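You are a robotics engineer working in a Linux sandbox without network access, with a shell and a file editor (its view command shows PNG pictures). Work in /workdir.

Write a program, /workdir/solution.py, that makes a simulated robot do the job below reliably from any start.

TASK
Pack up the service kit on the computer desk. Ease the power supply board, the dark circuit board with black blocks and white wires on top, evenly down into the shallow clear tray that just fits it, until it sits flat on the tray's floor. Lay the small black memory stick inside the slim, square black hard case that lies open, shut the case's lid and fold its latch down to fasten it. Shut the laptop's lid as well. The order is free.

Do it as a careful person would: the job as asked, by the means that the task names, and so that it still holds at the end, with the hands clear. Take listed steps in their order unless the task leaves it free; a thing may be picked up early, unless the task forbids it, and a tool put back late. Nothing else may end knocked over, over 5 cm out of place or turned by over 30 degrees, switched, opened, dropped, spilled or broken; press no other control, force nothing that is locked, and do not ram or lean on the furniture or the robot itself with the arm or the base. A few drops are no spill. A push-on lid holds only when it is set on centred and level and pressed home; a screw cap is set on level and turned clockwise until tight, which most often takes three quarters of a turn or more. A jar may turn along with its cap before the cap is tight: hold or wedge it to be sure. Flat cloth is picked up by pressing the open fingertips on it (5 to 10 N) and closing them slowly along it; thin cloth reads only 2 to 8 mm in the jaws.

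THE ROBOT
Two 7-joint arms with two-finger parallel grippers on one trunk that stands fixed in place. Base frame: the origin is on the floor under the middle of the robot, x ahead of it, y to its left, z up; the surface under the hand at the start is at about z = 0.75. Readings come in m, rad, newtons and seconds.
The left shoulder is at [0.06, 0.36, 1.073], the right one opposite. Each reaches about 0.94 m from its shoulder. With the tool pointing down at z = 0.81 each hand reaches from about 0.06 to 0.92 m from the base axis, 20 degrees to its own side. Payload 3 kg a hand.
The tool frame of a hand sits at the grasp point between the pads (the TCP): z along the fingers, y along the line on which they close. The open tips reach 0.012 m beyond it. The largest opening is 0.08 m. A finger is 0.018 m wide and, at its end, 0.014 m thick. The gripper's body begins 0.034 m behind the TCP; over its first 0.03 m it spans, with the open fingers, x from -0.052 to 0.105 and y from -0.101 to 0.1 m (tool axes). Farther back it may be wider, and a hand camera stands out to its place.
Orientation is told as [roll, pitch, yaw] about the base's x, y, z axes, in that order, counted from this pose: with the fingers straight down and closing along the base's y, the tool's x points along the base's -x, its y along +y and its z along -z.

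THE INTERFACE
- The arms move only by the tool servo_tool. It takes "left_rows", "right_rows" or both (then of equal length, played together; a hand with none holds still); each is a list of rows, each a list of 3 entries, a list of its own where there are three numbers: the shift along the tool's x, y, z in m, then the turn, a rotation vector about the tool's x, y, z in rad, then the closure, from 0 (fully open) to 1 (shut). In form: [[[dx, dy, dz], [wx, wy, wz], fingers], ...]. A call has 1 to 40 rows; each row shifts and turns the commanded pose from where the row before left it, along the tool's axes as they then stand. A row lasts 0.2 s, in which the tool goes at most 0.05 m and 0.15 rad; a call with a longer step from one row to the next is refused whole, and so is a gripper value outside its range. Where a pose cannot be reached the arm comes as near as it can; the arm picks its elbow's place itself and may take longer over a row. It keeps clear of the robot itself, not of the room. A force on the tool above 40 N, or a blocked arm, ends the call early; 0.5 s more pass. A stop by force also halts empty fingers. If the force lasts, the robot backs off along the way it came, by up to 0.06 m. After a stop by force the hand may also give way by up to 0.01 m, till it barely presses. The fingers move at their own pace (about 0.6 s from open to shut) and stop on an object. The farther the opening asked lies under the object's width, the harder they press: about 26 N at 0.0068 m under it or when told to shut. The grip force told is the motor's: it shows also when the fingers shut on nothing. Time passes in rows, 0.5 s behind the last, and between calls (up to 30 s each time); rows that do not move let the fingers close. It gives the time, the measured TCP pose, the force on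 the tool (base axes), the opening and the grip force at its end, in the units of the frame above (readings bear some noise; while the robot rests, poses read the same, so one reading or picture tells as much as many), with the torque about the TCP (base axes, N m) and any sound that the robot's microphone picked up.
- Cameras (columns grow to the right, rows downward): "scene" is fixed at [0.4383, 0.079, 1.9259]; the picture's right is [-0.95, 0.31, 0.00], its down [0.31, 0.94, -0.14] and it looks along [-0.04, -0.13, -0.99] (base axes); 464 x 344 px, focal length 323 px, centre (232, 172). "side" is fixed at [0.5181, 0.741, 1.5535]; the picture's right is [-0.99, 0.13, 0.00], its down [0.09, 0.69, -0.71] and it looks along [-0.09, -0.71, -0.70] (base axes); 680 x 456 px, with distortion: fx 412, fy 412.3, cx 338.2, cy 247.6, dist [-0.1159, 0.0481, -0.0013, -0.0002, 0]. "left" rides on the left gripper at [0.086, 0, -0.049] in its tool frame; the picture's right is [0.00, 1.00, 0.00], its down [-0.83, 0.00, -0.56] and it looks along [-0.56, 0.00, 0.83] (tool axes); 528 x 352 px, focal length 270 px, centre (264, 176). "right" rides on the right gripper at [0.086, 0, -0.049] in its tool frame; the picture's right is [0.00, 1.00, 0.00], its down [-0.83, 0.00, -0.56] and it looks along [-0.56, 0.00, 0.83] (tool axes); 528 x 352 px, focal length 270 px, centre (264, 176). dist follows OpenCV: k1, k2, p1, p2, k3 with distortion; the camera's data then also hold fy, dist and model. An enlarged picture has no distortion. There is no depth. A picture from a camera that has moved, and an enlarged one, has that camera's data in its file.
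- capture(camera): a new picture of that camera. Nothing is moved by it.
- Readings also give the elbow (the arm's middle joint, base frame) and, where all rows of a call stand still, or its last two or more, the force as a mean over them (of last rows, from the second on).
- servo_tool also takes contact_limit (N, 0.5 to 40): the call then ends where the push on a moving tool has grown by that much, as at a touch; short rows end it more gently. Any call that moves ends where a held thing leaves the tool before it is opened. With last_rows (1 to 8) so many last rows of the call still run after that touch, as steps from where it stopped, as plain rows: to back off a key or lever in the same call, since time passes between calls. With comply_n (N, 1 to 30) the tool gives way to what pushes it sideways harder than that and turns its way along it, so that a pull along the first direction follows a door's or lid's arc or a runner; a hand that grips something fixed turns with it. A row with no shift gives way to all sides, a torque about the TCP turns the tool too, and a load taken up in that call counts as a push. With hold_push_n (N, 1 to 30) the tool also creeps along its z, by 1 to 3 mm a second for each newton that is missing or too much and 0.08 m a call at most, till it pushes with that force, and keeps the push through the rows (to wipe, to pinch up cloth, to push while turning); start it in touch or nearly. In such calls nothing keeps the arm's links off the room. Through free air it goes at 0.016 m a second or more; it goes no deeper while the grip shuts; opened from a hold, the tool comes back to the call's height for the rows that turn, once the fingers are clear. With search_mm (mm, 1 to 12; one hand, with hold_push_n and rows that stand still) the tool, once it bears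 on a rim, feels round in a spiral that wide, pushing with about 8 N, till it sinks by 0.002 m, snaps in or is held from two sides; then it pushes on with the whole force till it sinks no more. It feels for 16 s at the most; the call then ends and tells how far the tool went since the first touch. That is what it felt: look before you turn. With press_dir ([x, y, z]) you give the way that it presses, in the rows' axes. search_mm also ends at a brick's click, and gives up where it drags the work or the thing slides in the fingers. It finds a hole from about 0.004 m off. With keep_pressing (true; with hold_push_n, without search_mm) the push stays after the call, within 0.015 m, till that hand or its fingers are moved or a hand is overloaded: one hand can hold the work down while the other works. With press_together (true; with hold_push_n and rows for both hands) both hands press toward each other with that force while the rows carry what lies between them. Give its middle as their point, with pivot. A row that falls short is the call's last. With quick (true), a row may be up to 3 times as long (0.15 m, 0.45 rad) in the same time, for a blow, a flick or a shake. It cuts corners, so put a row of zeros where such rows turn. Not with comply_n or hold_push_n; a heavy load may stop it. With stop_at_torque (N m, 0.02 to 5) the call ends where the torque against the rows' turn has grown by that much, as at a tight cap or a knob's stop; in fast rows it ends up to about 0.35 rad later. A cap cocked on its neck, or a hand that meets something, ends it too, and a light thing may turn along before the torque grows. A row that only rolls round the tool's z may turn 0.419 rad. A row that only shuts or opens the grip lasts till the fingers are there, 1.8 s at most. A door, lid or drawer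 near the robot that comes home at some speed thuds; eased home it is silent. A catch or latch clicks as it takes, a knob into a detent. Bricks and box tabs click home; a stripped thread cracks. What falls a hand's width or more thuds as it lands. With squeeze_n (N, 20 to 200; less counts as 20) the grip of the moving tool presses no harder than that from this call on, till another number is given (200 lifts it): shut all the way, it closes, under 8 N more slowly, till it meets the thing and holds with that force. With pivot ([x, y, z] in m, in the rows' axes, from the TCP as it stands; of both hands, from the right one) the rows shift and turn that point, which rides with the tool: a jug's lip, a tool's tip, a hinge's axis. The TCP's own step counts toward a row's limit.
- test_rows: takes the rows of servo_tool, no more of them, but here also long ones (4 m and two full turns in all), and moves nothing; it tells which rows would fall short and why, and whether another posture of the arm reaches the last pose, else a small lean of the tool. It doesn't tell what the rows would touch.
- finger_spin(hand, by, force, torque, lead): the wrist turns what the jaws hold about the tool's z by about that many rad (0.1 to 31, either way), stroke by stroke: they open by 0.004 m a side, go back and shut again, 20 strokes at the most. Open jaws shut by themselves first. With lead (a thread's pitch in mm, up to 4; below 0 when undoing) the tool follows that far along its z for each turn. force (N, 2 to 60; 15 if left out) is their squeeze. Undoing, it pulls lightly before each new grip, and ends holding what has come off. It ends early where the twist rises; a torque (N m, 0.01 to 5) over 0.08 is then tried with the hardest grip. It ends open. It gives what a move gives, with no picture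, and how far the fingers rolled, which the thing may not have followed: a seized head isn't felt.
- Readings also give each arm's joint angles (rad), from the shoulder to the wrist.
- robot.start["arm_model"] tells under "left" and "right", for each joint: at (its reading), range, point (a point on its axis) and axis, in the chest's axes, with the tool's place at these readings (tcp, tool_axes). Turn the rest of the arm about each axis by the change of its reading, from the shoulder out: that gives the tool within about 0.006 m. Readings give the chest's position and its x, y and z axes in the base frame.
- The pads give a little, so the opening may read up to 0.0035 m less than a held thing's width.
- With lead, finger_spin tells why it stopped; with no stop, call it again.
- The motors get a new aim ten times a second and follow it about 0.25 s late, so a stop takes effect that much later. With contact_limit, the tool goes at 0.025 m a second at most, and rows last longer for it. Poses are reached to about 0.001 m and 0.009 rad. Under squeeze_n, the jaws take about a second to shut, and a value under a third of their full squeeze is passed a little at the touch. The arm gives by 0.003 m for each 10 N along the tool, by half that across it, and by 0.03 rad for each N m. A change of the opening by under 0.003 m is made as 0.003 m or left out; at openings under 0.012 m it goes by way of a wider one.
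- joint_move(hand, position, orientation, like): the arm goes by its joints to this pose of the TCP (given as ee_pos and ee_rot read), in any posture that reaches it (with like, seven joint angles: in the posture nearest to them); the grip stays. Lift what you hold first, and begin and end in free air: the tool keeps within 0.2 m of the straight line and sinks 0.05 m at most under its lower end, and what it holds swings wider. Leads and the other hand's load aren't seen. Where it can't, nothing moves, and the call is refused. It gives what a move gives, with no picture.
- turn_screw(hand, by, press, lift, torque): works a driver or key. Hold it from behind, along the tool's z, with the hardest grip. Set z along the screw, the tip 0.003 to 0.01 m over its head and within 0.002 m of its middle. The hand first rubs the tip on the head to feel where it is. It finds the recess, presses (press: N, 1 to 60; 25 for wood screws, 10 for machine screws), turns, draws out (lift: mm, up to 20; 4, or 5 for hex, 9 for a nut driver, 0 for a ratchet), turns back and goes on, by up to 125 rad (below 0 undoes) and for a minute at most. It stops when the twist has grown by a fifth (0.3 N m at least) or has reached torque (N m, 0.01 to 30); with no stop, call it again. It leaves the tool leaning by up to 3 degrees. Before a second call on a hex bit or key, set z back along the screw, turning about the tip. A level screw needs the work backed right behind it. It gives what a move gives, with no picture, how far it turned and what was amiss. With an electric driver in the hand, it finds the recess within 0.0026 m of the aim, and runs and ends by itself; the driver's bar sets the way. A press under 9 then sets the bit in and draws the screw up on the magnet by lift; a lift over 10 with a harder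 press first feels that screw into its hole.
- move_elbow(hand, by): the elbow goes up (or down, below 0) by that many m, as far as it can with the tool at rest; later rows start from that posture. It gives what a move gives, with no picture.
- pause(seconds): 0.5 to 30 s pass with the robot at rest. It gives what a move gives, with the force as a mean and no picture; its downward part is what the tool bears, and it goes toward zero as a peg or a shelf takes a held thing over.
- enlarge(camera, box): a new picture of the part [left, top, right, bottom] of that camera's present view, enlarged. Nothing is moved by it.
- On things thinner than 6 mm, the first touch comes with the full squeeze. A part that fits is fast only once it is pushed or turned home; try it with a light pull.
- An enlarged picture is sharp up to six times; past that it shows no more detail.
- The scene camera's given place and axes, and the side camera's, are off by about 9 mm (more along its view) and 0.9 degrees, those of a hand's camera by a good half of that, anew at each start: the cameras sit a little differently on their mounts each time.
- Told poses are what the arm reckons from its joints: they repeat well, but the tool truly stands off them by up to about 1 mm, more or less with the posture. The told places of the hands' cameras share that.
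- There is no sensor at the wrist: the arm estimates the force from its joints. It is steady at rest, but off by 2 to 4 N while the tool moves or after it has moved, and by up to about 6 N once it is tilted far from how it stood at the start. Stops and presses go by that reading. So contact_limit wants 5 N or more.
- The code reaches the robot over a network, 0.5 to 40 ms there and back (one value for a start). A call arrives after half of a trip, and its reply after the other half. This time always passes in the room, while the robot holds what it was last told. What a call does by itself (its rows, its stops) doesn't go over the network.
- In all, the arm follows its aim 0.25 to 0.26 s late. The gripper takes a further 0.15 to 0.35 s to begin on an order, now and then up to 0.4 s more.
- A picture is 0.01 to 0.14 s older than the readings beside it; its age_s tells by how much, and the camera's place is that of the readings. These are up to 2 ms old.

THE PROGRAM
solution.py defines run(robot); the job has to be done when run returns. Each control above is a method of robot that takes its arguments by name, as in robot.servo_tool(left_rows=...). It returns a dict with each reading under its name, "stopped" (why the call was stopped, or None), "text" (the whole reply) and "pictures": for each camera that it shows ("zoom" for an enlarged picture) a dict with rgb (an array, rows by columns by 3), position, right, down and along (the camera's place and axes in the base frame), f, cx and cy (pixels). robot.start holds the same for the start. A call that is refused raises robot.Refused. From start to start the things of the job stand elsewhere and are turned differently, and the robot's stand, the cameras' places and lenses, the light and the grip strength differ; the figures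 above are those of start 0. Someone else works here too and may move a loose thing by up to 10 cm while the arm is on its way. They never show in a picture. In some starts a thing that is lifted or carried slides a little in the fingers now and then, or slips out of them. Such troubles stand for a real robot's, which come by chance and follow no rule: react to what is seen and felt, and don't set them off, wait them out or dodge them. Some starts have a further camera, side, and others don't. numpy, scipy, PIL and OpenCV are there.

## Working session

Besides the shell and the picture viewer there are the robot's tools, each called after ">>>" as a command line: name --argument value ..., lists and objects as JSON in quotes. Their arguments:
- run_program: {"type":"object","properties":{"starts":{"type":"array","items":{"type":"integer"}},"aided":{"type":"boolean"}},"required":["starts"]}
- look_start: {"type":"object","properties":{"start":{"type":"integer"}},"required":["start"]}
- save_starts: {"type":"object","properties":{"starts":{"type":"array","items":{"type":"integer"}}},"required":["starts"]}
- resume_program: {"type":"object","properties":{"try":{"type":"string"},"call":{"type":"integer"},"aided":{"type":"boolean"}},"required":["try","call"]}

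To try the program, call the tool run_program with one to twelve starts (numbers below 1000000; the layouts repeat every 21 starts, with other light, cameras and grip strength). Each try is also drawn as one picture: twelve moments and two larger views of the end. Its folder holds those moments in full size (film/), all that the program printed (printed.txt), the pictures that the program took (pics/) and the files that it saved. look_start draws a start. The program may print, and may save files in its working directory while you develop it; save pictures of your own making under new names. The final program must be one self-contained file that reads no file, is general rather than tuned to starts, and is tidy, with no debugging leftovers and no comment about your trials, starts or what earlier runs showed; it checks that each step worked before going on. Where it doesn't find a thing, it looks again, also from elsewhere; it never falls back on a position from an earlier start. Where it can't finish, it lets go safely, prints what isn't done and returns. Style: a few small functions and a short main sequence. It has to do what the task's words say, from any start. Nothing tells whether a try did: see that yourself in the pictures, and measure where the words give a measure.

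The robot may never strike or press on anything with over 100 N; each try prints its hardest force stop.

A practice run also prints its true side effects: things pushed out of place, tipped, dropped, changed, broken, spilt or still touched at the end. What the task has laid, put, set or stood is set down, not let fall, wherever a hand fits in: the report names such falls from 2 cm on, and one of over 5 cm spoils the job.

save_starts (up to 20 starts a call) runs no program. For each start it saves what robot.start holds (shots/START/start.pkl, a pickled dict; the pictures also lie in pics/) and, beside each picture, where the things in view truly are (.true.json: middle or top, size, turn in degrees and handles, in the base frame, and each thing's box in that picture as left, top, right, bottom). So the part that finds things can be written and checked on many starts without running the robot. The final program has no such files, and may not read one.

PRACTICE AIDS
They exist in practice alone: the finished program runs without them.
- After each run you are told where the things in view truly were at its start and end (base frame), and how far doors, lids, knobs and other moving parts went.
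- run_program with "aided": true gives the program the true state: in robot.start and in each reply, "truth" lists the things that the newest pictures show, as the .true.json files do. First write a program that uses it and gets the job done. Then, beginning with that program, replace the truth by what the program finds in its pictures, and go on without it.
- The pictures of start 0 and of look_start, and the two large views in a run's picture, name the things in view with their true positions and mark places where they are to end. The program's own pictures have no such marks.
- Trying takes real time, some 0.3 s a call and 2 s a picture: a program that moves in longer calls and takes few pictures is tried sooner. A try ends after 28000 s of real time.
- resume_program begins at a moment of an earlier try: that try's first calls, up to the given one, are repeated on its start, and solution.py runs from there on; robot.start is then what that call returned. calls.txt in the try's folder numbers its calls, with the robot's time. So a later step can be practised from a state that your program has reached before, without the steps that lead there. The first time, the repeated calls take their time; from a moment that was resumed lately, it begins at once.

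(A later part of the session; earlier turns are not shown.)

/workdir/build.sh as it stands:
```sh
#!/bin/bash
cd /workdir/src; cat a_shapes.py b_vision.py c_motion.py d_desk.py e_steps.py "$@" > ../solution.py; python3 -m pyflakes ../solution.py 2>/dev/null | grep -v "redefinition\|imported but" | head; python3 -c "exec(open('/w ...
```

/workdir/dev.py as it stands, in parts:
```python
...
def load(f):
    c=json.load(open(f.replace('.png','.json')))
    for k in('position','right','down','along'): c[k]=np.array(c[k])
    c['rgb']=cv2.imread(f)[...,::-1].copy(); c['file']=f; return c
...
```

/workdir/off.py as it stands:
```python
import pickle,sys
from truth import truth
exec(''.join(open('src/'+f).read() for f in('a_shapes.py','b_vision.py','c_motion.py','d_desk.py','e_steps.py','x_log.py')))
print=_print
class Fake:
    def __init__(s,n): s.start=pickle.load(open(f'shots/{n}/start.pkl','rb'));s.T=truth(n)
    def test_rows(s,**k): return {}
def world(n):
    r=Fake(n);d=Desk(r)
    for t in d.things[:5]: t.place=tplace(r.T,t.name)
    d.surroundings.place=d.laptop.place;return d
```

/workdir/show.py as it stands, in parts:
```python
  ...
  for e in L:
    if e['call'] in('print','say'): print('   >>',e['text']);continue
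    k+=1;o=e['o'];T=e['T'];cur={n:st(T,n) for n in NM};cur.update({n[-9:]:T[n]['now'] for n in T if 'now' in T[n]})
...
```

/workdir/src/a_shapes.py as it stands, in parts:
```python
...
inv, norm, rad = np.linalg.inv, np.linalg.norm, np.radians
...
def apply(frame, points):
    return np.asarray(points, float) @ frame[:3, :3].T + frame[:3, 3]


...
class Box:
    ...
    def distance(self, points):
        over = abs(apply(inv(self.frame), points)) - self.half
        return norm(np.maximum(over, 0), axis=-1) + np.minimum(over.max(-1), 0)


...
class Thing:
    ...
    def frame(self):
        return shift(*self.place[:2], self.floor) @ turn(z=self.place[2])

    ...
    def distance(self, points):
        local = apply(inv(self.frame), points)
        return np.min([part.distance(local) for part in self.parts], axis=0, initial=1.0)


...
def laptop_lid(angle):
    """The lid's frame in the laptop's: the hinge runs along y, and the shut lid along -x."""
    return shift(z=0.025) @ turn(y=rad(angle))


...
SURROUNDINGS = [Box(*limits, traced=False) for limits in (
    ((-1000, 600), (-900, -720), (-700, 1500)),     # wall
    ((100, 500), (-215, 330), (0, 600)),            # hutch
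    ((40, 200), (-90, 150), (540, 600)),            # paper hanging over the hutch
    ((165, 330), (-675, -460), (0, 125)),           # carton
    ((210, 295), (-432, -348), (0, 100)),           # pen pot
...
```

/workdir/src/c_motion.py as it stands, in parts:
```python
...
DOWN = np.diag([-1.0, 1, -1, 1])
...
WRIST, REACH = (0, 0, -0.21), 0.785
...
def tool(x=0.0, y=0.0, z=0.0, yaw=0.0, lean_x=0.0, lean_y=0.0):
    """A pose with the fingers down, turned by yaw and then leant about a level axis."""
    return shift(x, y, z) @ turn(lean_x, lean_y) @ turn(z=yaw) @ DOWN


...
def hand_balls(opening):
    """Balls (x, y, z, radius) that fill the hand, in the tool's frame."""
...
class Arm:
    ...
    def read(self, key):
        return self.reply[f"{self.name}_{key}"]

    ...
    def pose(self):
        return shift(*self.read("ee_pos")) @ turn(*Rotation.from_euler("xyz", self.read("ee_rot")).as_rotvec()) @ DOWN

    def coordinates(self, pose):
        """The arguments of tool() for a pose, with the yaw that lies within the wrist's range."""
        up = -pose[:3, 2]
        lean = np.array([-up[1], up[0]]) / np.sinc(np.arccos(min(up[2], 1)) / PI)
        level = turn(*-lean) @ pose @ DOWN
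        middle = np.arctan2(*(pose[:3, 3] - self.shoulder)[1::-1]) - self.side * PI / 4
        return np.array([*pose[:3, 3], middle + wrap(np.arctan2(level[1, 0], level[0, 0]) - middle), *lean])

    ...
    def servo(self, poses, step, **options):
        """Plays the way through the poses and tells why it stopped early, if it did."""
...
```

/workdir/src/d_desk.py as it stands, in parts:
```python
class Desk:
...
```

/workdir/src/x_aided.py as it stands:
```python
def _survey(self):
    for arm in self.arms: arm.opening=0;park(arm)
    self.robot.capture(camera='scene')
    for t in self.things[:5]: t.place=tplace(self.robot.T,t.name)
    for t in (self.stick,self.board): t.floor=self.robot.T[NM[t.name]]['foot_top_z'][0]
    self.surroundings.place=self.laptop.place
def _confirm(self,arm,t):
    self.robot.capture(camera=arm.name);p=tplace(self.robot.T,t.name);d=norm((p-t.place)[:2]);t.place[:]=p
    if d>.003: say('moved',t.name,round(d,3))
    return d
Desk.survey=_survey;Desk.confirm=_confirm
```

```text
truly, at the start (base frame, m): power supply board middle [0.514, -0.439, 0.774], turned -81.0 degrees; parts tray top [0.742, -0.438, 0.754], turned -162.0 degrees; memory stick middle [0.524, 0.425, 0.754], turned -66.0 degrees; hard tool wallet middle [0.602, -0.118, 0.761], turned -180.0 degrees; hard tool wallet lid middle [0.602, -0.212, 0.834], turned to 110.0 degrees (shut 0.0, open 110.0); hard tool wallet latch middle [0.602, -0.239, 0.905], turned to 80.0 degrees (shut 0.0, open 80.0); laptop lid middle [0.72, 0.15, 0.887], turned to 101.0 degrees (shut 0.0, open 125.0); sheet of notes middle [0.805, 0.181, 1.334], its own corners [[0.741, 0.286, 1.3], [0.741, 0.076, 1.3], [0.882, 0.076, 1.341], [0.882, 0.286, 1.341]], 92% lying open; oil bottle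 middle [0.84, 0.25, 1.176], turned -90.0 degrees; small glue bottle middle [0.82, 0.322, 1.156], turned -90.0 degrees; black cable pouch middle [0.899, 0.093, 1.178], turned -90.0 degrees; washer tin middle [0.84, 0.29, 0.976], turned -90.0 degrees; lacquer can middle [0.825, 0.032, 1.449], turned -140.0 degrees; black box file middle [0.915, -0.015, 1.216], turned -90.0 degrees; cream box middle [0.88, 0.11, 0.981], turned -90.0 degrees; flux remover can middle [0.921, 0.141, 1.431], turned -130.0 degrees
truly, at the end (base frame, m): power supply board middle [0.742, -0.438, 0.778], turned -163.0 degrees; parts tray top [0.742, -0.438, 0.754], turned -162.0 degrees; memory stick middle [0.602, -0.122, 0.758], turned -180.0 degrees; hard tool wallet middle [0.602, -0.118, 0.761], turned -180.0 degrees; hard tool wallet lid middle [0.602, -0.12, 0.776], turned to -0.0 degrees (shut 0.0, open 110.0); hard tool wallet latch middle [0.602, -0.043, 0.778], turned to 79.9 degrees (shut 0.0, open 80.0); laptop lid middle [0.72, 0.15, 0.887], turned to 101.0 degrees (shut 0.0, open 125.0)
truly, parts that move: hard tool wallet lid turns from 0 (shut) to 110 (open) degrees: 110 at the start, -0 to 110 on the way, -0 at the end; hard tool wallet latch turns from 0 (shut) to 80 (open) degrees: 80 at the start, 79.9 to 80 on the way, 79.9 at the end; laptop lid turns from 0 (shut) to 125 (open) degrees: 101 at the start, 101 to 101 on the way, 101 at the end; laptop power button slides from 0 (shut) to 2 (open) mm: -0 at the start, -0 to -0 on the way, -0 at the end
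shut_laptop: the hand has no room at the laptop
fasten_latch: the hand has no room at the case
her exception occurred:

Traceback (most recent call last):
  File "solution.py", line 701, in run
    try: _run(SPY)
         ~~~~^^^^^
  File "solution.py", line 669, in run
    desk.survey()
    ~~~~~~~~~~~^^
  File "solution.py", line 705, in _survey
    for arm in self.arms: arm.opening=0;park(arm)
                                        ~~~~^^^^^
  File "solution.py", line 492, in park
    arm.travel(home)
    ~~~~~~~~~~^^^^^^
  File "solution.py", line 439, in travel
    self.move(*self.route(goal), step=0.02 if self.load else 0.04)
    ~~~~~~~~~^^^^^^^^^^^^^^^^^^^^^^^^^^^^^^^^^^^^^^^^^^^^^^^^^^^^^
  File "solution.py", line 386, in move
    raise Failed(f"the {self.name} hand did not arrive ({stopped})")
<run_path>.Failed: the right hand did not arrive (stopped in row 18 (right hand): the arm was blocked (forearm on something outside); the commanded pose is now the measured one)

start 19: the program ran to its end; ended at 103 s after 62 calls; force stops 1, the hardest at 40 N; side effects: parts tray was pushed out of place; picture: runs/009_start19/film.png
truly, at the start (base frame, m): power supply board middle [0.691, -0.384, 0.774], turned -180.0 degrees; parts tray top [0.731, -0.201, 0.754], turned 51.0 degrees; memory stick middle [0.489, 0.365, 0.754], turned 128.0 degrees; hard tool wallet middle [0.486, -0.156, 0.761], turned 5.0 degrees; hard tool wallet lid middle [0.478, -0.063, 0.834], turned to 110.0 degrees (shut 0.0, open 110.0); hard tool wallet latch middle [0.476, -0.035, 0.905], turned to 80.0 degrees (shut 0.0, open 80.0); laptop lid middle [0.72, 0.1, 0.887], turned to 101.0 degrees (shut 0.0, open 125.0); sheet of notes middle [0.805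, 0.131, 1.334], its own corners [[0.741, 0.236, 1.3], [0.741, 0.026, 1.3], [0.882, 0.026, 1.341], [0.882, 0.236, 1.341]], 92% lying open; oil bottle middle [0.84, 0.2, 1.176], turned -90.0 degrees; small glue bottle middle [0.82, 0.272, 1.156], turned -90.0 degrees; black cable pouch middle [0.898, 0.043, 1.178], turned -90.0 degrees; lacquer can middle [0.825, -0.018, 1.449], turned -140.0 degrees; black box file middle [0.915, -0.065, 1.216], turned -90.0 degrees; washer tin middle [0.84, 0.24, 0.976], turned -90.0 degrees; flux remover can middle [0.921, 0.091, 1.431], turned -130.0 degrees; cream box middle [0.88, 0.06, 0.981], turned -90.0 degrees
truly, at the end (base frame, m): power supply board middle [0.503, -0.307, 0.792], turned -85.0 degrees; parts tray top [0.504, -0.295, 0.77], turned 95.0 degrees; memory stick middle [0.485, -0.17, 0.758], turned 155.0 degrees; hard tool wallet middle [0.486, -0.156, 0.761], turned 5.0 degrees; hard tool wallet lid middle [0.486, -0.154, 0.776], turned to -0.0 degrees (shut 0.0, open 110.0); hard tool wallet latch middle [0.492, -0.23, 0.777], turned to 78.9 degrees (shut 0.0, open 80.0); laptop lid middle [0.72, 0.1, 0.887], turned to 101.0 degrees (shut 0.0, open 125.0); clear parts tray middle [0.504, -0.297, 0.778], turned 95.0 degrees
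truly, parts that move: hard tool wallet lid turns from 0 (shut) to 110 (open) degrees: 110 at the start, -0 to 110 on the way, -0 at the end; hard tool wallet latch turns from 0 (shut) to 80 (open) degrees: 80 at the start, 78.9 to 80 on the way, 78.9 at the end; laptop lid turns from 0 (shut) to 125 (open) degrees: 101 at the start, 101 to 101 on the way, 101 at the end; laptop power button slides from 0 (shut) to 2 (open) mm: -0 at the start, -0 to -0 on the way, -0 at the end
shut_laptop: the case's lid stands in the way of the laptop's
fasten_latch: the right hand did not arrive (stopped in row 3 (right hand): the force on the tool passed its limit at 40 N (the readings are from after the stop); the commanded pose is now the measured one)
ng of the above exception, another exception occurred:

Traceback (most recent call last):
  File "solution.py", line 701, in run
    try: _run(SPY)
         ~~~~^^^^^
  File "solution.py", line 669, in run
    desk.survey()
    ~~~~~~~~~~~^^
  File "solution.py", line 705, in _survey
    for arm in self.arms: arm.opening=0;park(arm)
                                        ~~~~^^^^^
  File "solution.py", line 492, in park
    arm.travel(home)
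    ~~~~~~~~~~^^^^^^
  File "solution.py", line 439, in travel
    self.move(*self.route(goal), step=0.02 if self.load else 0.04)
    ~~~~~~~~~^^^^^^^^^^^^^^^^^^^^^^^^^^^^^^^^^^^^^^^^^^^^^^^^^^^^^
  File "solution.py", line 386, in move
    raise Failed(f"the {self.name} hand did not arrive ({stopped})")
<run_path>.Failed: the right hand did not arrive (stopped in row 11 (right hand): the arm was blocked; the commanded pose is now the measured one)
```

```bash
cd /workdir
python3 - <<'E'
exec(open('off.py').read())
d=world(0);arc=[d.laptop.frame@tool(*apply(laptop_lid(a), [-0.192 - 0.0003 * a, 0, 0.022]), lean_y=-0.45) for a in np.linspace(103.5,4,11)]
B=hand_balls(0)
for i,p in enumerate(SURROUNDINGS[:3]):
    x=p.distance(apply(inv(d.laptop.frame)@arc[0],B[:,:3]))-B[:,3];print(i,x.min(),B[x.argmin()])
for s in (1,4,17,18,5):
    L=pickle.load(open(f'runs/009_start{s}/log.pkl','rb'));print(s,'wall',L[0]['T']['laptop lid']['pivot'][1]-.72);n=0
    for e in L:
        if e['call']=='servo_tool' and 'right_rows' in e['args'] and 'travel' in e['stack'] and n<8:
            o=e['o'];n+=1;print('  ',e['stack'][-4][:5],np.round(o['right_ee_pos'],2),np.round(o['right_elbow'],2),np.round(o['right_joint angles'],1),'X' if o['stopped'] else '')
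E
```

```text
0 0.6140000000000001 [ 0.    -0.078 -0.09   0.028]
1 0.009175624479218682 [-0.022  0.    -0.07   0.028]
2 0.058948340825587885 [ 0.     0.    -0.23   0.058]
1 wall -0.57
   park [ 0.3  -0.37  1.17] [-0.17 -0.36  1.3 ] [ 0.  -1.1 -0.   2.6 -0.   1.6 -0. ] 
   appro [ 0.35 -0.34  0.93] [ 0.   -0.42  1.39] [ 0.4 -0.5 -0.4  2.9 -0.1  0.9 -1. ] 
   appro [ 0.67 -0.29  0.86] [ 0.27 -0.26  1.3 ] [ 0.6  0.6 -0.5  1.9  0.4  0.8  0.1] 
   appro [ 0.43 -0.43  0.88] [ 0.09 -0.41  1.39] [ 0.5 -0.2 -0.8  2.8 -0.3  0.5 -0.3] 
   appro [ 0.65 -0.3   0.82] [ 0.27 -0.2   1.26] [ 0.9  0.8 -0.8  2.   0.8  0.8  1.4] 
   appro [ 0.4  -0.1   0.87] [ 0.13 -0.3   1.39] [ 1.2  0.  -0.6  2.6  0.1  0.5 -0.5] 
   park [ 0.39 -0.13  1.17] [ 0.04 -0.46  1.38] [ 1.1 -0.5 -0.4  2.3 -0.2  1.3 -0.2] X
4 wall -0.57
   park [ 0.3  -0.37  1.17] [-0.17 -0.37  1.3 ] [ 0.  -1.1 -0.   2.6 -0.   1.6  0. ] 
   appro [ 0.46 -0.33  0.9 ] [ 0.1  -0.39  1.4 ] [ 0.6 -0.2 -0.6  2.8  0.3  0.3 -1.2] 
   park [ 0.3  -0.37  1.17] [-0.17 -0.37  1.3 ] [ 0.  -1.1 -0.1  2.6 -0.   1.6  0. ] 
   appro [ 0.44 -0.33  1.17] [-0.04 -0.45  1.37] [ 0.5 -0.7 -0.4  2.4 -0.   1.3 -1. ] X
   park [ 0.3  -0.37  1.17] [-0.17 -0.37  1.3 ] [ 0.  -1.1 -0.   2.6 -0.   1.6  0. ] 
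   appro [ 0.46 -0.33  0.9 ] [ 0.1  -0.39  1.4 ] [ 0.7 -0.2 -0.6  2.8  0.3  0.3 -1.2] 
   park [ 0.3  -0.37  1.17] [-0.17 -0.38  1.3 ] [ 0.1 -1.1 -0.1  2.6 -0.1  1.6  0. ] 
   appro [ 0.4  -0.34  1.17] [-0.08 -0.45  1.36] [ 0.4 -0.8 -0.3  2.5 -0.1  1.4 -0.7] X
17 wall -0.57
   park [ 0.3  -0.37  1.17] [-0.17 -0.35  1.3 ] [-0.  -1.  -0.   2.6 -0.   1.6 -0. ] 
   appro [ 0.8  -0.47  0.87] [ 0.33 -0.4   1.24] [-0.2  0.8  0.   1.5 -0.2  0.6  2. ] 
   appro [ 0.56 -0.34  0.88] [ 0.2  -0.37  1.37] [-0.2  0.2  0.3  2.4 -0.1  0.6 -0.7] 
   appro [ 0.79 -0.48  0.82] [ 0.36 -0.37  1.2 ] [ 0.1  0.9 -0.3  1.3  0.3  0.9  1.7] 
   park [ 0.35 -0.38  1.17] [-0.13 -0.43  1.33] [ 0.3 -0.9 -0.2  2.6 -0.2  1.5  0.3] X
18 wall -0.57
   park [ 0.3  -0.37  1.17] [-0.17 -0.36  1.3 ] [ 0.  -1.1 -0.   2.6 -0.   1.6 -0. ] 
   appro [ 0.64 -0.28  0.93] [ 0.23 -0.32  1.35] [ 0.4  0.3 -0.3  2.1  0.5  0.8 -1.8] 
   appro [ 0.51 -0.43  0.88] [ 0.17 -0.36  1.38] [ 0.3  0.1 -0.5  2.5  0.1  0.5 -1.9] 
   appro [ 0.75 -0.44  0.82] [ 0.34 -0.3   1.22] [ 0.4  0.9 -0.6  1.6  0.6  0.9 -0.7] 
   park [ 0.5  -0.4   1.17] [ 0.02 -0.44  1.39] [ 0.6 -0.5 -0.5  2.2 -0.3  1.3 -0. ] X
5 wall -0.6699999999999999
   park [ 0.3  -0.37  1.17] [-0.17 -0.33  1.3 ] [-0.1 -1.1  0.   2.6  0.   1.6 -0.1] 
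   appro [0.52 0.1  0.86] [ 0.27 -0.24  1.29] [ 0.4  0.6  0.4  1.8 -0.4  0.8 -0.2] 
   park [ 0.3  -0.37  1.17] [-0.17 -0.33  1.3 ] [-0.1 -1.1  0.   2.6  0.   1.6 -0.1] 
   appro [ 0.83 -0.28  0.87] [ 0.36 -0.35  1.21] [-0.   0.9  0.2  1.3 -0.5  0.8  1. ] 
   appro [ 0.63 -0.59  0.9 ] [ 0.24 -0.44  1.33] [-0.5  0.4  0.1  2.  -0.1  0.8  1.3] 
   appro [ 0.63 -0.55  0.88] [ 0.24 -0.46  1.33] [-0.7  0.4  0.3  2.  -0.2  0.7 -0. ] 
   appro [ 0.83 -0.29  0.82] [ 0.38 -0.4   1.13] [-0.3  1.2  0.7  1.  -0.7  1.1 -2.2] 
   park [ 0.83 -0.29  1.09] [ 0.37 -0.33  1.17] [-0.1  1.1  0.6  0.5 -0.6  1.7 -2.3] 
```

```bash
cd /workdir && cat > src/x_t1.py <<'E'
def _run(robot):
    d=Desk(robot);d.survey();a=d.right
    def tell(n): print(n,a.reply['t'],a.read('ee_pos'),a.read('ee_rot'),np.round(a.read('elbow'),2),np.round(a.read('joint angles'),2),a.reply['stopped'])
    def jm(p):
        c=a.coordinates(p);az=np.arctan2(*(apply(p,WRIST)-a.shoulder)[1::-1]);q=a.read('joint angles')
        try: a.reply=robot.joint_move(hand='right',position=p[:3,3].tolist(),orientation=Rotation.from_matrix((p@DOWN)[:3,:3]).as_euler('xyz').tolist(),like=[az,q[1],0,q[3],0,q[5],SG*(c[3]-az)])
        except robot.Refused as e: print('refused',e)
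        tell('jm')
    SG=1
    for j in robot.start['arm_model']['right']['joints'] if isinstance(robot.start['arm_model']['right'],dict) and 'joints' in robot.start['arm_model']['right'] else []: print(j['range'],end=' ')
    jm(tool(.45,-.33,1.1));a.servo([tool(.45,-.33,1.1,-.7)],.04);tell('servo');a.servo([tool(.45,-.33,1.1,-1.4)],.04);tell('servo')
    a.reply=robot.move_elbow(hand='right',by=.1);tell('elbow')
    jm(tool(.45,-.33,1.1,-1.4));jm(tool(.45,-.33,1.1,2.8));print(a.reply['text'][:200])
    a.servo([tool(.45,-.33,.95,2.8)],.04);tell('servo');a.servo([tool(.45,-.33,.95,2.8)]*20,.04);tell('still')
    jm(tool(.7,-.4,.95,0));jm(tool(.5,0,.95,1,.3,.2));a.servo([tool(.5,0,.9,1,.3,.2)],.04);tell('servo')
E
./build.sh x_log.py x_aided.py x_t1.py
python3 show.py 009_start4 | grep -v "test_rows\|_survey\|shut_laptop" | sed -n '2,10p;$p' | cut -c1-200; python3 show.py 009_start4 seat_board | grep -v ">>" | tail -6 | cut -c1-200;  python3 show.py 009_start6 seat_board | grep -v "shut_laptop" | sed -n 6,16p | cut -c1-200
```

```text
729 ../solution.py
8 14.0 ck/pick/approach/travel/move l [0.4323 0.4217 0.8653] y0.09 F[0.1 0.8 0.7] w0.0   
9  stick/pick/approach/_confirm capture 
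10 15.8 tow_stick/pick/approach/grip l [0.4326 0.4217 0.8651] y0.09 F[0.6 -0.2 1.3] w0.04   
11 16.9 stow_stick/pick/move l [0.4316 0.4222 0.8047] y0.09 F[1.2 0.7 -0.1] w0.04   
12 19.9 stow_stick/pick/move l [0.4317 0.4203 0.7645] y0.09 F[1.9 0.0 0.7] w0.04  the force on the tool c  
   >> stow_stick: the left hand did not arrive (stopped in row 11 (left hand): the force on the tool changed by as much as was asked; the commanded pose now lies on the row's line, as far along as the
13 21.5 recover/grip l [0.4317 0.4203 0.7646] y0.09 F[1.7 -0.2 0.1] w0.048   
14 22.8 recover/rise l [0.4315 0.4208 0.8642] y0.09 F[1.5 -0.3 -0.4] w0.048   
19 31.6 ke_room/approach/travel/move r [0.4641 -0.3341 0.9007] y0.93 F[1.8 -0.3 1.8] w0.0   
147   capture 
    self.move(*self.route(goal), step=0.02 if self.load else 0.04)
    ~~~~~~~~~^^^^^^^^^^^^^^^^^^^^^^^^^^^^^^^^^^^^^^^^^^^^^^^^^^^^^
  File "solution.py", line 386, in move
    raise Failed(f"the {self.name} hand did not arrive ({stopped})")
<run_path>.Failed: the right hand did not arrive (stopped in row 13 (right hand): the arm was blocked; the commanded pose is now the measured one)

49 79.0 seat_board/pick/move r [0.4052 -0.4099 0.8224] y0.62 F[1.2 0.8 0.6] w0.0799   
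50 81.7 seat_board/pick/move r [0.4057 -0.4097 0.7819] y0.62 F[0.7 0.8 0.2] w0.0799   
51 83.2 seat_board/pick/grip r [0.4052 -0.41 0.7815] y0.63 F[0.6 0.2 0.2] w0.0698   
52 84.2 seat_board/pick/rise r [0.4053 -0.4102 0.7963] y0.63 F[-0.3 0.6 -1.5] w0.0698   {'board': (0.412 -0.405 0.789 36.0 0)}
54 87.5 t_board/approach/travel/move r [0.5527 -0.3727 0.8217] y0.87 F[0.2 -0.6 -1.5] w0.034  the held thing left the  {'board': (0.523 -0.37 0.787 52.0 14) 'tray': (0.661 -0.337 -120.0)}
   >> seat_board: the right hand did not arrive (stopped in row 12 (right hand): the held thing left the tool; the commanded pose is now the measured one)
74 119.3 rd/pick/approach/travel/move r [0.3709 -0.3973 0.883] y0.59 F[0.9 0.8 0.1] w0.0   
75  board/pick/approach/_confirm capture 
76 121.1 eat_board/pick/approach/grip r [0.3712 -0.3971 0.8822] y0.59 F[-0.2 1.5 0.0] w0.0798   
77 122.2 seat_board/pick/move r [0.3711 -0.3977 0.8223] y0.60 F[0.5 0.4 -1.2] w0.0798   {'board': (0.422 -0.436 0.774 40.0 0)}
78 124.2 seat_board/pick/move r [0.3711 -0.3969 0.8023] y0.60 F[-1.1 0.0 0.4] w0.0798  the force on the tool c  {'board': (0.426 -0.44 0.774 40.0 0)}
```

>>> run_program --starts '[4]' --aided true

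```text
start 4: the program ran to its end; ended at 31 s after 15 calls; force stops 0; side effects: none; picture: runs/010_start4/film.png
truly, at the start (base frame, m): power supply board middle [0.479, -0.334, 0.774], turned 53.0 degrees; parts tray top [0.697, -0.389, 0.754], turned -110.0 degrees; memory stick middle [0.436, 0.422, 0.754], turned -85.0 degrees; hard tool wallet middle [0.437, -0.151, 0.761], turned 177.0 degrees; hard tool wallet lid middle [0.433, -0.245, 0.834], turned to 110.0 degrees (shut 0.0, open 110.0); hard tool wallet latch middle [0.431, -0.272, 0.905], turned to 80.0 degrees (shut 0.0, open 80.0); laptop lid middle [0.67, 0.15, 0.887], turned to 101.0 degrees (shut 0.0, open 125.0); sheet of notes middle [0.755, 0.181, 1.334], its own corners [[0.691, 0.286, 1.3], [0.691, 0.076, 1.3], [0.832, 0.076, 1.341], [0.832, 0.286, 1.341]], 92% lying open; black cable pouch middle [0.848, 0.093, 1.178], turned -90.0 degrees; oil bottle middle [0.79, 0.25, 1.176], turned -90.0 degrees; lacquer can middle [0.775, 0.032, 1.449], turned -140.0 degrees; black box file middle [0.865, -0.015, 1.216], turned -90.0 degrees; small glue bottle middle [0.77, 0.322, 1.156], turned -90.0 degrees; cream box middle [0.83, 0.11, 0.981], turned -90.0 degrees; small speaker middle [0.86, -0.014, 1.021], turned -90.0 degrees; flux remover can middle [0.871, 0.141, 1.431], turned -130.0 degrees
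truly, at the end (base frame, m): power supply board middle [0.479, -0.334, 0.774], turned 53.0 degrees; parts tray top [0.697, -0.389, 0.754], turned -110.0 degrees; memory stick middle [0.436, 0.422, 0.754], turned -85.0 degrees; hard tool wallet middle [0.437, -0.151, 0.761], turned 177.0 degrees; hard tool wallet lid middle [0.433, -0.245, 0.834], turned to 110.0 degrees (shut 0.0, open 110.0); hard tool wallet latch middle [0.431, -0.272, 0.905], turned to 80.0 degrees (shut 0.0, open 80.0); laptop lid middle [0.67, 0.15, 0.887], turned to 101.0 degrees (shut 0.0, open 125.0); laptop power button middle [0.63, 0.005, 0.77], slid to -0.0 (shut 0.0, open 0.002); laptop middle [0.544, 0.15, 0.761], turned -90.0 degrees; cream box middle [0.83, 0.11, 0.981], turned -90.0 degrees; small white cap middle [0.455, 0.338, 0.757], turned -90.0 degrees; small speaker middle [0.86, -0.014, 1.021], turned -90.0 degrees; yellow ruler middle [0.445, 0.378, 0.751], turned -80.0 degrees; washer tin middle [0.79, 0.29, 0.976], turned -90.0 degrees; antistatic bag middle [0.612, 0.398, 0.797], turned -90.0 degrees; black cable pouch middle [0.848, 0.093, 1.178], turned -90.0 degrees
truly, parts that move: hard tool wallet lid turns from 0 (shut) to 110 (open) degrees: 110 at the start, 110 to 110 on the way, 110 at the end; hard tool wallet latch turns from 0 (shut) to 80 (open) degrees: 80 at the start, 80 to 80 on the way, 80 at the end; laptop lid turns from 0 (shut) to 125 (open) degrees: 101 at the start, 101 to 101 on the way, 101 at the end; laptop power button slides from 0 (shut) to 2 (open) mm: -0 at the start, -0 to -0 on the way, -0 at the end
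jm 9.9 [0.4499, -0.3301, 1.1001] [0.002, 0.0, 0.0] [-0.01 -0.45  1.38] [ 0.57 -0.56 -0.44  2.49 -0.25  1.18  0.29] None
servo 11.6 [0.4499, -0.33, 1.1001] [-0.004, -0.006, -0.7] [-0.01 -0.42  1.39] [ 0.41 -0.53 -0.3   2.5  -0.17  1.16  0.92] None
servo 13.3 [0.4499, -0.3304, 1.1005] [0.002, 0.0, -1.4] [-0.02 -0.4   1.39] [ 0.28 -0.52 -0.19  2.5  -0.1   1.15  1.56] None
elbow 14.2 [0.4499, -0.3303, 1.1006] [0.002, 0.0, -1.396] [-0.02 -0.4   1.39] [ 0.29 -0.52 -0.19  2.5  -0.1   1.15  1.56] None
jm 17.6 [0.4499, -0.3306, 1.1001] [0.003, 0.0, -1.4] [ 0.07 -0.06  1.2 ] [-1.37 -1.3   1.    2.4   0.96  1.72  0.64] None
jm 21.9 [0.4474, -0.3384, 1.0902] [0.716, 0.492, 2.007] [ 0.16 -0.45  1.37] [-1.36  0.41  1.82  2.11 -0.66  1.99 -1.17] stopped (right hand): the arm was blocked (forearm on something outside); the commanded pose is now the measured one
t: 21.9
left_ee_pos: [0.2995, 0.3697, 1.1697]
left_ee_rot: [-0.002, -0.002, 0.002]
left_ft_force: [0.3, -0.9, -0.1]
left_torque: [0.0, 0.07, 0.0]
left_width: 0.0
left_finger_force: 33.2
left_joint ang
servo 23.7 [0.4476, -0.3365, 1.0813] [0.686, 0.459, 2.052] [ 0.15 -0.45  1.37] [-1.44  0.4   1.88  2.15 -0.67  1.92 -1.23] stopped in row 2 (right hand): the arm was blocked (forearm on something outside); the commanded pose is now the measured one
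still 25.4 [0.4478, -0.3356, 1.0739] [0.661, 0.421, 2.094] [ 0.14 -0.45  1.38] [-1.5   0.4   1.93  2.19 -0.67  1.85 -1.29] stopped in row 2 (right hand): the arm was blocked (forearm on something outside); the commanded pose is now the measured one
jm 26.9 [0.5097, -0.33, 1.0446] [0.332, 0.428, 1.555] [ 0.17 -0.46  1.36] [-1.31  0.42  1.64  2.09 -0.62  1.64 -0.9 ] stopped (right hand): the arm was blocked; the commanded pose is now the measured one
jm 28.7 [0.5102, -0.3238, 1.0402] [0.328, 0.407, 1.55] [ 0.17 -0.44  1.37] [-1.31  0.36  1.62  2.1  -0.56  1.59 -0.93] stopped (right hand): the arm was blocked (forearm on something outside); the commanded pose is now the measured one
servo 31.0 [0.4996, 0.0002, 0.9] [0.34, -0.136, 0.974] [ 0.3  -0.4   1.29] [-0.5   0.7   1.13  2.14 -0.4   0.73 -0.15] None
```

```bash
cd /workdir
sed -i "s/if e\['call'\] in('print','say'): print('   >>',e\['text'\]);continue/if e['call'] in('print','say'):\n        if 'no room at the laptop' not in e['text']: print('   >>',e['text'].replace(chr(10),' ')[-110:])\n        continue/; s/s\[-28:\]/s[-16:]/" show.py
python3 show.py 009_start5 stick | sed -n 2,7p | cut -c1-150; echo; python3 show.py 009_start9 stick | sed -n 3,7p | cut -c1-150;echo;  python3 show.py 009_start7 | grep -v capture | sed -n '8,15p;22,32p' | cut -c1-170; echo; python3 show.py 009_start19 seat | tail -7 | cut -c1-170; echo;  python3 show.py 009_start4 seat | tail -6 | cut -c1-170
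```

```text
9  pproach/_confirm capture 
10 15.6 ck/approach/grip r [0.5156 0.0976 0.8636] y1.17 F[-0.2 -0.9 -2.1] w0.032   
11 16.8 _stick/pick/move r [0.5161 0.0975 0.8053] y1.17 F[-0.2 0.7 -0.9] w0.032   {'stick': (0.529 0.072 0.754 155.0 0)}
12 19.5 _stick/pick/move r [0.5177 0.0969 0.7641] y1.18 F[-0.9 -0.8 -1.4] w0.032   {'stick': (0.539 0.044 0.754 151.0 0)}
13 21.0 _stick/pick/grip r [0.5177 0.0968 0.7641] y1.18 F[-0.9 -0.9 -1.4] w0.0   
   >> stow_stick: the fingers missed the stick

10 18.3 ck/approach/grip r [0.4243 0.2589 0.8644] y1.62 F[-2.6 -1.3 2.3] w0.0321   
11 19.5 _stick/pick/move r [0.425 0.26 0.805] y1.62 F[-2.6 -0.4 2.1] w0.0321   {'stick': (0.431 0.304 0.754 2.0 0)}
12 22.2 _stick/pick/move r [0.4252 0.2589 0.7638] y1.63 F[-0.4 -0.9 1.0] w0.0321   {'stick': (0.431 0.306 0.754 2.0 0)}
13 24.0 _stick/pick/grip r [0.4255 0.2587 0.7634] y1.63 F[-0.9 -1.2 0.6] w0.0   
   >> stow_stick: the fingers missed the stick

12 20.6 _stick/pick/grip l [0.4724 0.3833 0.765] y1.03 F[-0.8 -2.0 1.3] w0.0172   {'stick': (0.47 0.38 0.755 149.0 0)}
13 21.6 _stick/pick/rise l [0.4722 0.3838 0.7794] y1.03 F[-0.3 -1.0 0.6] w0.0172   {'stick': (0.47 0.38 0.769 149.0 0)}
15 26.1 oach/travel/move l [0.4306 0.0999 0.8096] y0.00 F[0.2 -1.7 0.5] w0.0172   {'stick': (0.426 0.1 0.799 90.0 0)}
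17 27.3 w_stick/put/move l [0.4311 0.1 0.7922] y0.00 F[-0.6 -3.3 1.8] w0.0172   {'stick': (0.427 0.1 0.782 90.0 0)}
18 29.0 _stick/put/touch l [0.431 0.0999 0.7712] y-0.01 F[-1.5 -1.1 1.8] w0.0172   {'stick': (0.427 0.1 0.761 90.0 0)}
19 31.1 _stick/put/touch l [0.4308 0.1001 0.765] y-0.01 F[-1.2 -1.7 1.1] w0.0172  the force on the tool c  {'stick': (0.427 0.1 0.755 90.0 0)}
20 32.4 /put/let_go/grip l [0.4308 0.1002 0.765] y-0.01 F[-1.1 -1.7 1.0] w0.0281   {'stick': (0.427 0.1 0.754 90.0 0)}
21 33.7 /put/let_go/rise l [0.4308 0.1002 0.8643] y-0.01 F[-0.5 -1.0 1.1] w0.0281   
29  k/choose/reaches right hand would fall short: row 5 7 8 (row 5: the arm would meet the other arm; short b 
30  k/choose/reaches right hand would fall short: row 7 8 (row 7: the arm would meet the other arm; short by 0 
31  k/choose/reaches right hand would fall short: row 7 8 (row 7: the arm would meet the other arm; short by 0 
32  k/choose/reaches right hand would fall short: row 7 8 (row 7: the arm would meet the other arm; short by 0 
33  k/choose/reaches right hand would fall short: row 7 8 (row 7: the arm would meet the other arm; short by 0 
34  k/choose/reaches right hand would fall short: row 7 8 (row 7: the arm would meet the other arm; short by 0 
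37 36.5 oach/travel/move l [0.4211 0.0991 0.8655] y0.00 F[-0.7 -2.3 1.0] w0.0281   
39 38.1 ck/approach/grip l [0.4211 0.0991 0.8655] y0.00 F[-0.7 -2.2 1.0] w0.0403   
40 39.2 _stick/pick/move l [0.4206 0.1006 0.8042] y0.00 F[-1.6 -1.4 1.5] w0.0403   
41 41.7 _stick/pick/move l [0.4211 0.0997 0.7638] y0.00 F[-0.8 -1.3 -0.2] w0.0403   
42 43.4 _stick/pick/grip l [0.4211 0.0997 0.7638] y0.00 F[-0.8 -1.4 -0.1] w0.0172   {'stick': (0.427 0.1 0.755 91.0 0)}

49 84.7 _board/put/touch r [0.7362 -0.1938 0.7922] y0.90 F[1.4 1.1 -2.0] w0.0698   {'board': (0.731 -0.2 0.785 -128.0 0)}
50 87.0 _board/put/touch r [0.7371 -0.1933 0.7849] y0.89 F[0.4 -0.2 0.5] w0.0698  the force on the tool c  {'board': (0.731 -0.2 0.778 -129.0 0)}
51 88.4 /put/let_go/grip r [0.737 -0.1933 0.7849] y0.89 F[-0.2 -0.2 0.8] w0.0768   
52 89.7 /put/let_go/rise r [0.7354 -0.1935 0.8842] y0.89 F[0.5 0.4 -2.0] w0.0768   {'board': (0.729 -0.2 0.877 -129.0 0) 'tray': (0.729 -0.201 51.0)}
53  t_board/_confirm capture 
   >> l passed its limit at 40 N (the readings are from after the stop); the commanded pose is now the measured one)
   >>  not arrive (stopped in row 11 (right hand): the arm was blocked; the commanded pose is now the measured one) 

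139 204.6 _board/pick/move r [0.4737 -0.3418 0.7818] y0.93 F[0.6 -0.9 1.9] w0.0796  hardest press of base trunk or arm so far:39 N stops so far:4 
140 206.7 _board/pick/grip r [0.4736 -0.342 0.7818] y0.93 F[0.2 -1.3 4.6] w0.0697  hardest press of base trunk or arm so far:39 N stops so far:4 {'board': (0.479 -0.334 0
141 207.6 _board/pick/rise r [0.4732 -0.3424 0.7962] y0.93 F[1.5 -0.4 -2.3] w0.0697  hardest press of base trunk or arm so far:39 N stops so far:4 {'board': (0.478 -0.335
143 209.8 oach/travel/move r [0.5532 -0.3619 0.8211] y1.03 F[0.9 -0.9 -0.5] w0.0198  the held thing left the hardest press of base trunk or arm so far:39 N stops so far:4
   >> seat_board: the board slipped out of the fingers
   >>  not arrive (stopped in row 13 (right hand): the arm was blocked; the commanded pose is now the measured one) 
```

```bash
cd /workdir && python3 show.py 009_start17 | grep -v capture | sed -n '8,17p' | cut -c1-170; echo;  python3 show.py 009_start7 | grep -v "capture\|short" | sed -n '27,37p' | cut -c1-170; echo; python3 show.py 009_start4 | grep "^14[1-7]" | sed 's/hardest.*far:4//' | cut -c1-190; python3 show.py 009_start6 | grep "^5[4-9]\|^6[0-4]" | cut -c1-190
```

```text
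12 20.0 _stick/pick/grip l [0.5579 0.4372 0.7643] y0.46 F[-0.5 -0.7 -1.0] w0.0173   {'stick': (0.564 0.44 0.755 117.0 0)}
13 20.9 _stick/pick/rise l [0.558 0.4372 0.7786] y0.46 F[0.5 0.1 -1.6] w0.0173   {'stick': (0.564 0.44 0.769 117.0 0)}
15 25.6 oach/travel/move l [0.48 0.1494 0.8102] y0.00 F[-0.6 -0.7 -0.7] w0.0173   {'stick': (0.486 0.149 0.8 90.0 1)}
17 26.7 w_stick/put/move l [0.4811 0.1503 0.7926] y-0.00 F[0.6 -0.1 -1.9] w0.0173   {'stick': (0.488 0.15 0.783 90.0 0)}
18 28.2 _stick/put/touch l [0.4813 0.1501 0.7838] y-0.00 F[1.2 -1.0 -1.9] w0.0173  the force on the tool c  {'stick': (0.488 0.15 0.774 90.0 3)}
   >> stow_stick: the stick did not come to rest where it should
19 32.6 over/travel/move l [0.5582 0.4376 0.7945] y0.45 F[1.0 -1.4 -1.4] w0.0173   {'stick': (0.564 0.44 0.785 116.0 3)}
20 34.5 recover/touch l [0.5588 0.437 0.7706] y0.46 F[-0.5 -0.4 0.2] w0.0173   {'stick': (0.565 0.44 0.762 116.0 3)}
21 36.5 recover/touch l [0.5593 0.4369 0.7646] y0.46 F[0.6 0.7 1.1] w0.0173  the force on the tool c  {'stick': (0.565 0.44 0.755 116.0 3)}
22 38.0 over/let_go/grip l [0.5593 0.4369 0.7646] y0.46 F[0.4 0.7 0.6] w0.0284   {'stick': (0.565 0.439 0.754 116.0 0)}

50 52.7 recover/touch l [0.4205 0.1 0.7706] y0.00 F[-0.3 -0.9 0.6] w0.0172   {'stick': (0.426 0.1 0.762 90.0 0)}
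51 55.0 recover/touch l [0.4209 0.0991 0.7637] y0.00 F[-0.4 -1.9 1.0] w0.0172  the force on the tool c  {'stick': (0.427 0.099 0.755 90.0 0)}
52 56.3 over/let_go/grip l [0.4202 0.1 0.7638] y0.00 F[-0.3 -2.0 0.7] w0.0281   {'stick': (0.426 0.1 0.754 90.0 0)}
53 57.7 over/let_go/rise l [0.42 0.1001 0.8635] y0.00 F[-1.0 -0.7 -0.4] w0.0281   
54 62.2 park/travel/move l [0.3003 0.3711 1.1694] y0.00 F[0.2 -1.5 1.0] w0.0   
59 67.0 oach/travel/move r [0.4634 -0.4701 0.8821] y1.22 F[0.4 -2.7 0.2] w0.0   
61 68.9 ck/approach/grip r [0.463 -0.4702 0.8819] y1.22 F[0.6 -2.5 0.0] w0.0799   
62 70.1 _board/pick/move r [0.4613 -0.4692 0.8226] y1.22 F[1.0 -0.1 0.6] w0.0799   
63 72.8 _board/pick/move r [0.4627 -0.47 0.7812] y1.22 F[0.7 -0.4 0.3] w0.0799   
64 74.3 _board/pick/grip r [0.4628 -0.4699 0.7812] y1.23 F[1.2 -0.4 1.4] w0.07   {'board': (0.46 -0.478 0.774 -110.0 0)}
65 75.2 _board/pick/rise r [0.4624 -0.4693 0.7956] y1.23 F[0.6 1.9 -2.0] w0.07   {'board': (0.459 -0.478 0.789 -110.0 0)}

141 207.6 _board/pick/rise r [0.4732 -0.3424 0.7962] y0.93 F[1.5 -0.4 -2.3] w0.0697   {'board': (0.478 -0.335 0.789 53.0 0)}
143 209.8 oach/travel/move r [0.5532 -0.3619 0.8211] y1.03 F[0.9 -0.9 -0.5] w0.0198  the held thing left the  {'board': (0.52 -0.347 0.774 53.0 0)}
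144 211.3 recover/grip r [0.5531 -0.362 0.8212] y1.03 F[0.2 -1.8 -0.9] w0.0279   
145 212.7 recover/rise r [0.5525 -0.3622 0.9211] y1.03 F[1.2 -0.6 -1.1] w0.0279   
146 218.0 park/travel/move r [0.4633 -0.359 1.1595] y0.67 F[0.7 -1.2 1.6] w0.0  the arm was blocked; th the right forearm leant on something up to 86 N: hardest press of base trunk or arm so
147   capture 
54 87.5 oach/travel/move r [0.5527 -0.3727 0.8217] y0.87 F[0.2 -0.6 -1.5] w0.034  the held thing left the  {'board': (0.523 -0.37 0.787 52.0 14) 'tray': (0.661 -0.337 -120.0)}
55 90.6 over/travel/move r [0.4045 -0.4108 0.8117] y0.63 F[0.3 0.1 -0.5] w0.003   {'board': (0.376 -0.392 0.78 35.0 7)}
56 92.0 recover/grip r [0.4044 -0.4108 0.8117] y0.63 F[0.2 0.3 -0.5] w0.011   {'board': (0.378 -0.392 0.774 34.0 0)}
57 93.3 recover/rise r [0.404 -0.4101 0.9117] y0.63 F[0.0 -1.2 -1.0] w0.011   
58 97.0 park/travel/move r [0.3007 -0.3691 1.1703] y0.00 F[0.5 0.3 -0.8] w0.0   
59  _survey capture 
61 101.7 oach/travel/move r [0.4791 -0.0658 0.8707] y-1.07 F[0.4 0.1 -1.4] w0.0   
62  pproach/_confirm capture 
63 102.8 ch/approach/grip r [0.4789 -0.0654 0.8704] y-1.07 F[-0.1 0.0 -1.5] w0.0   
64 104.0 asten_latch/move r [0.4792 -0.0646 0.7993] y-1.06 F[0.3 -0.4 0.7] w0.0   
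```

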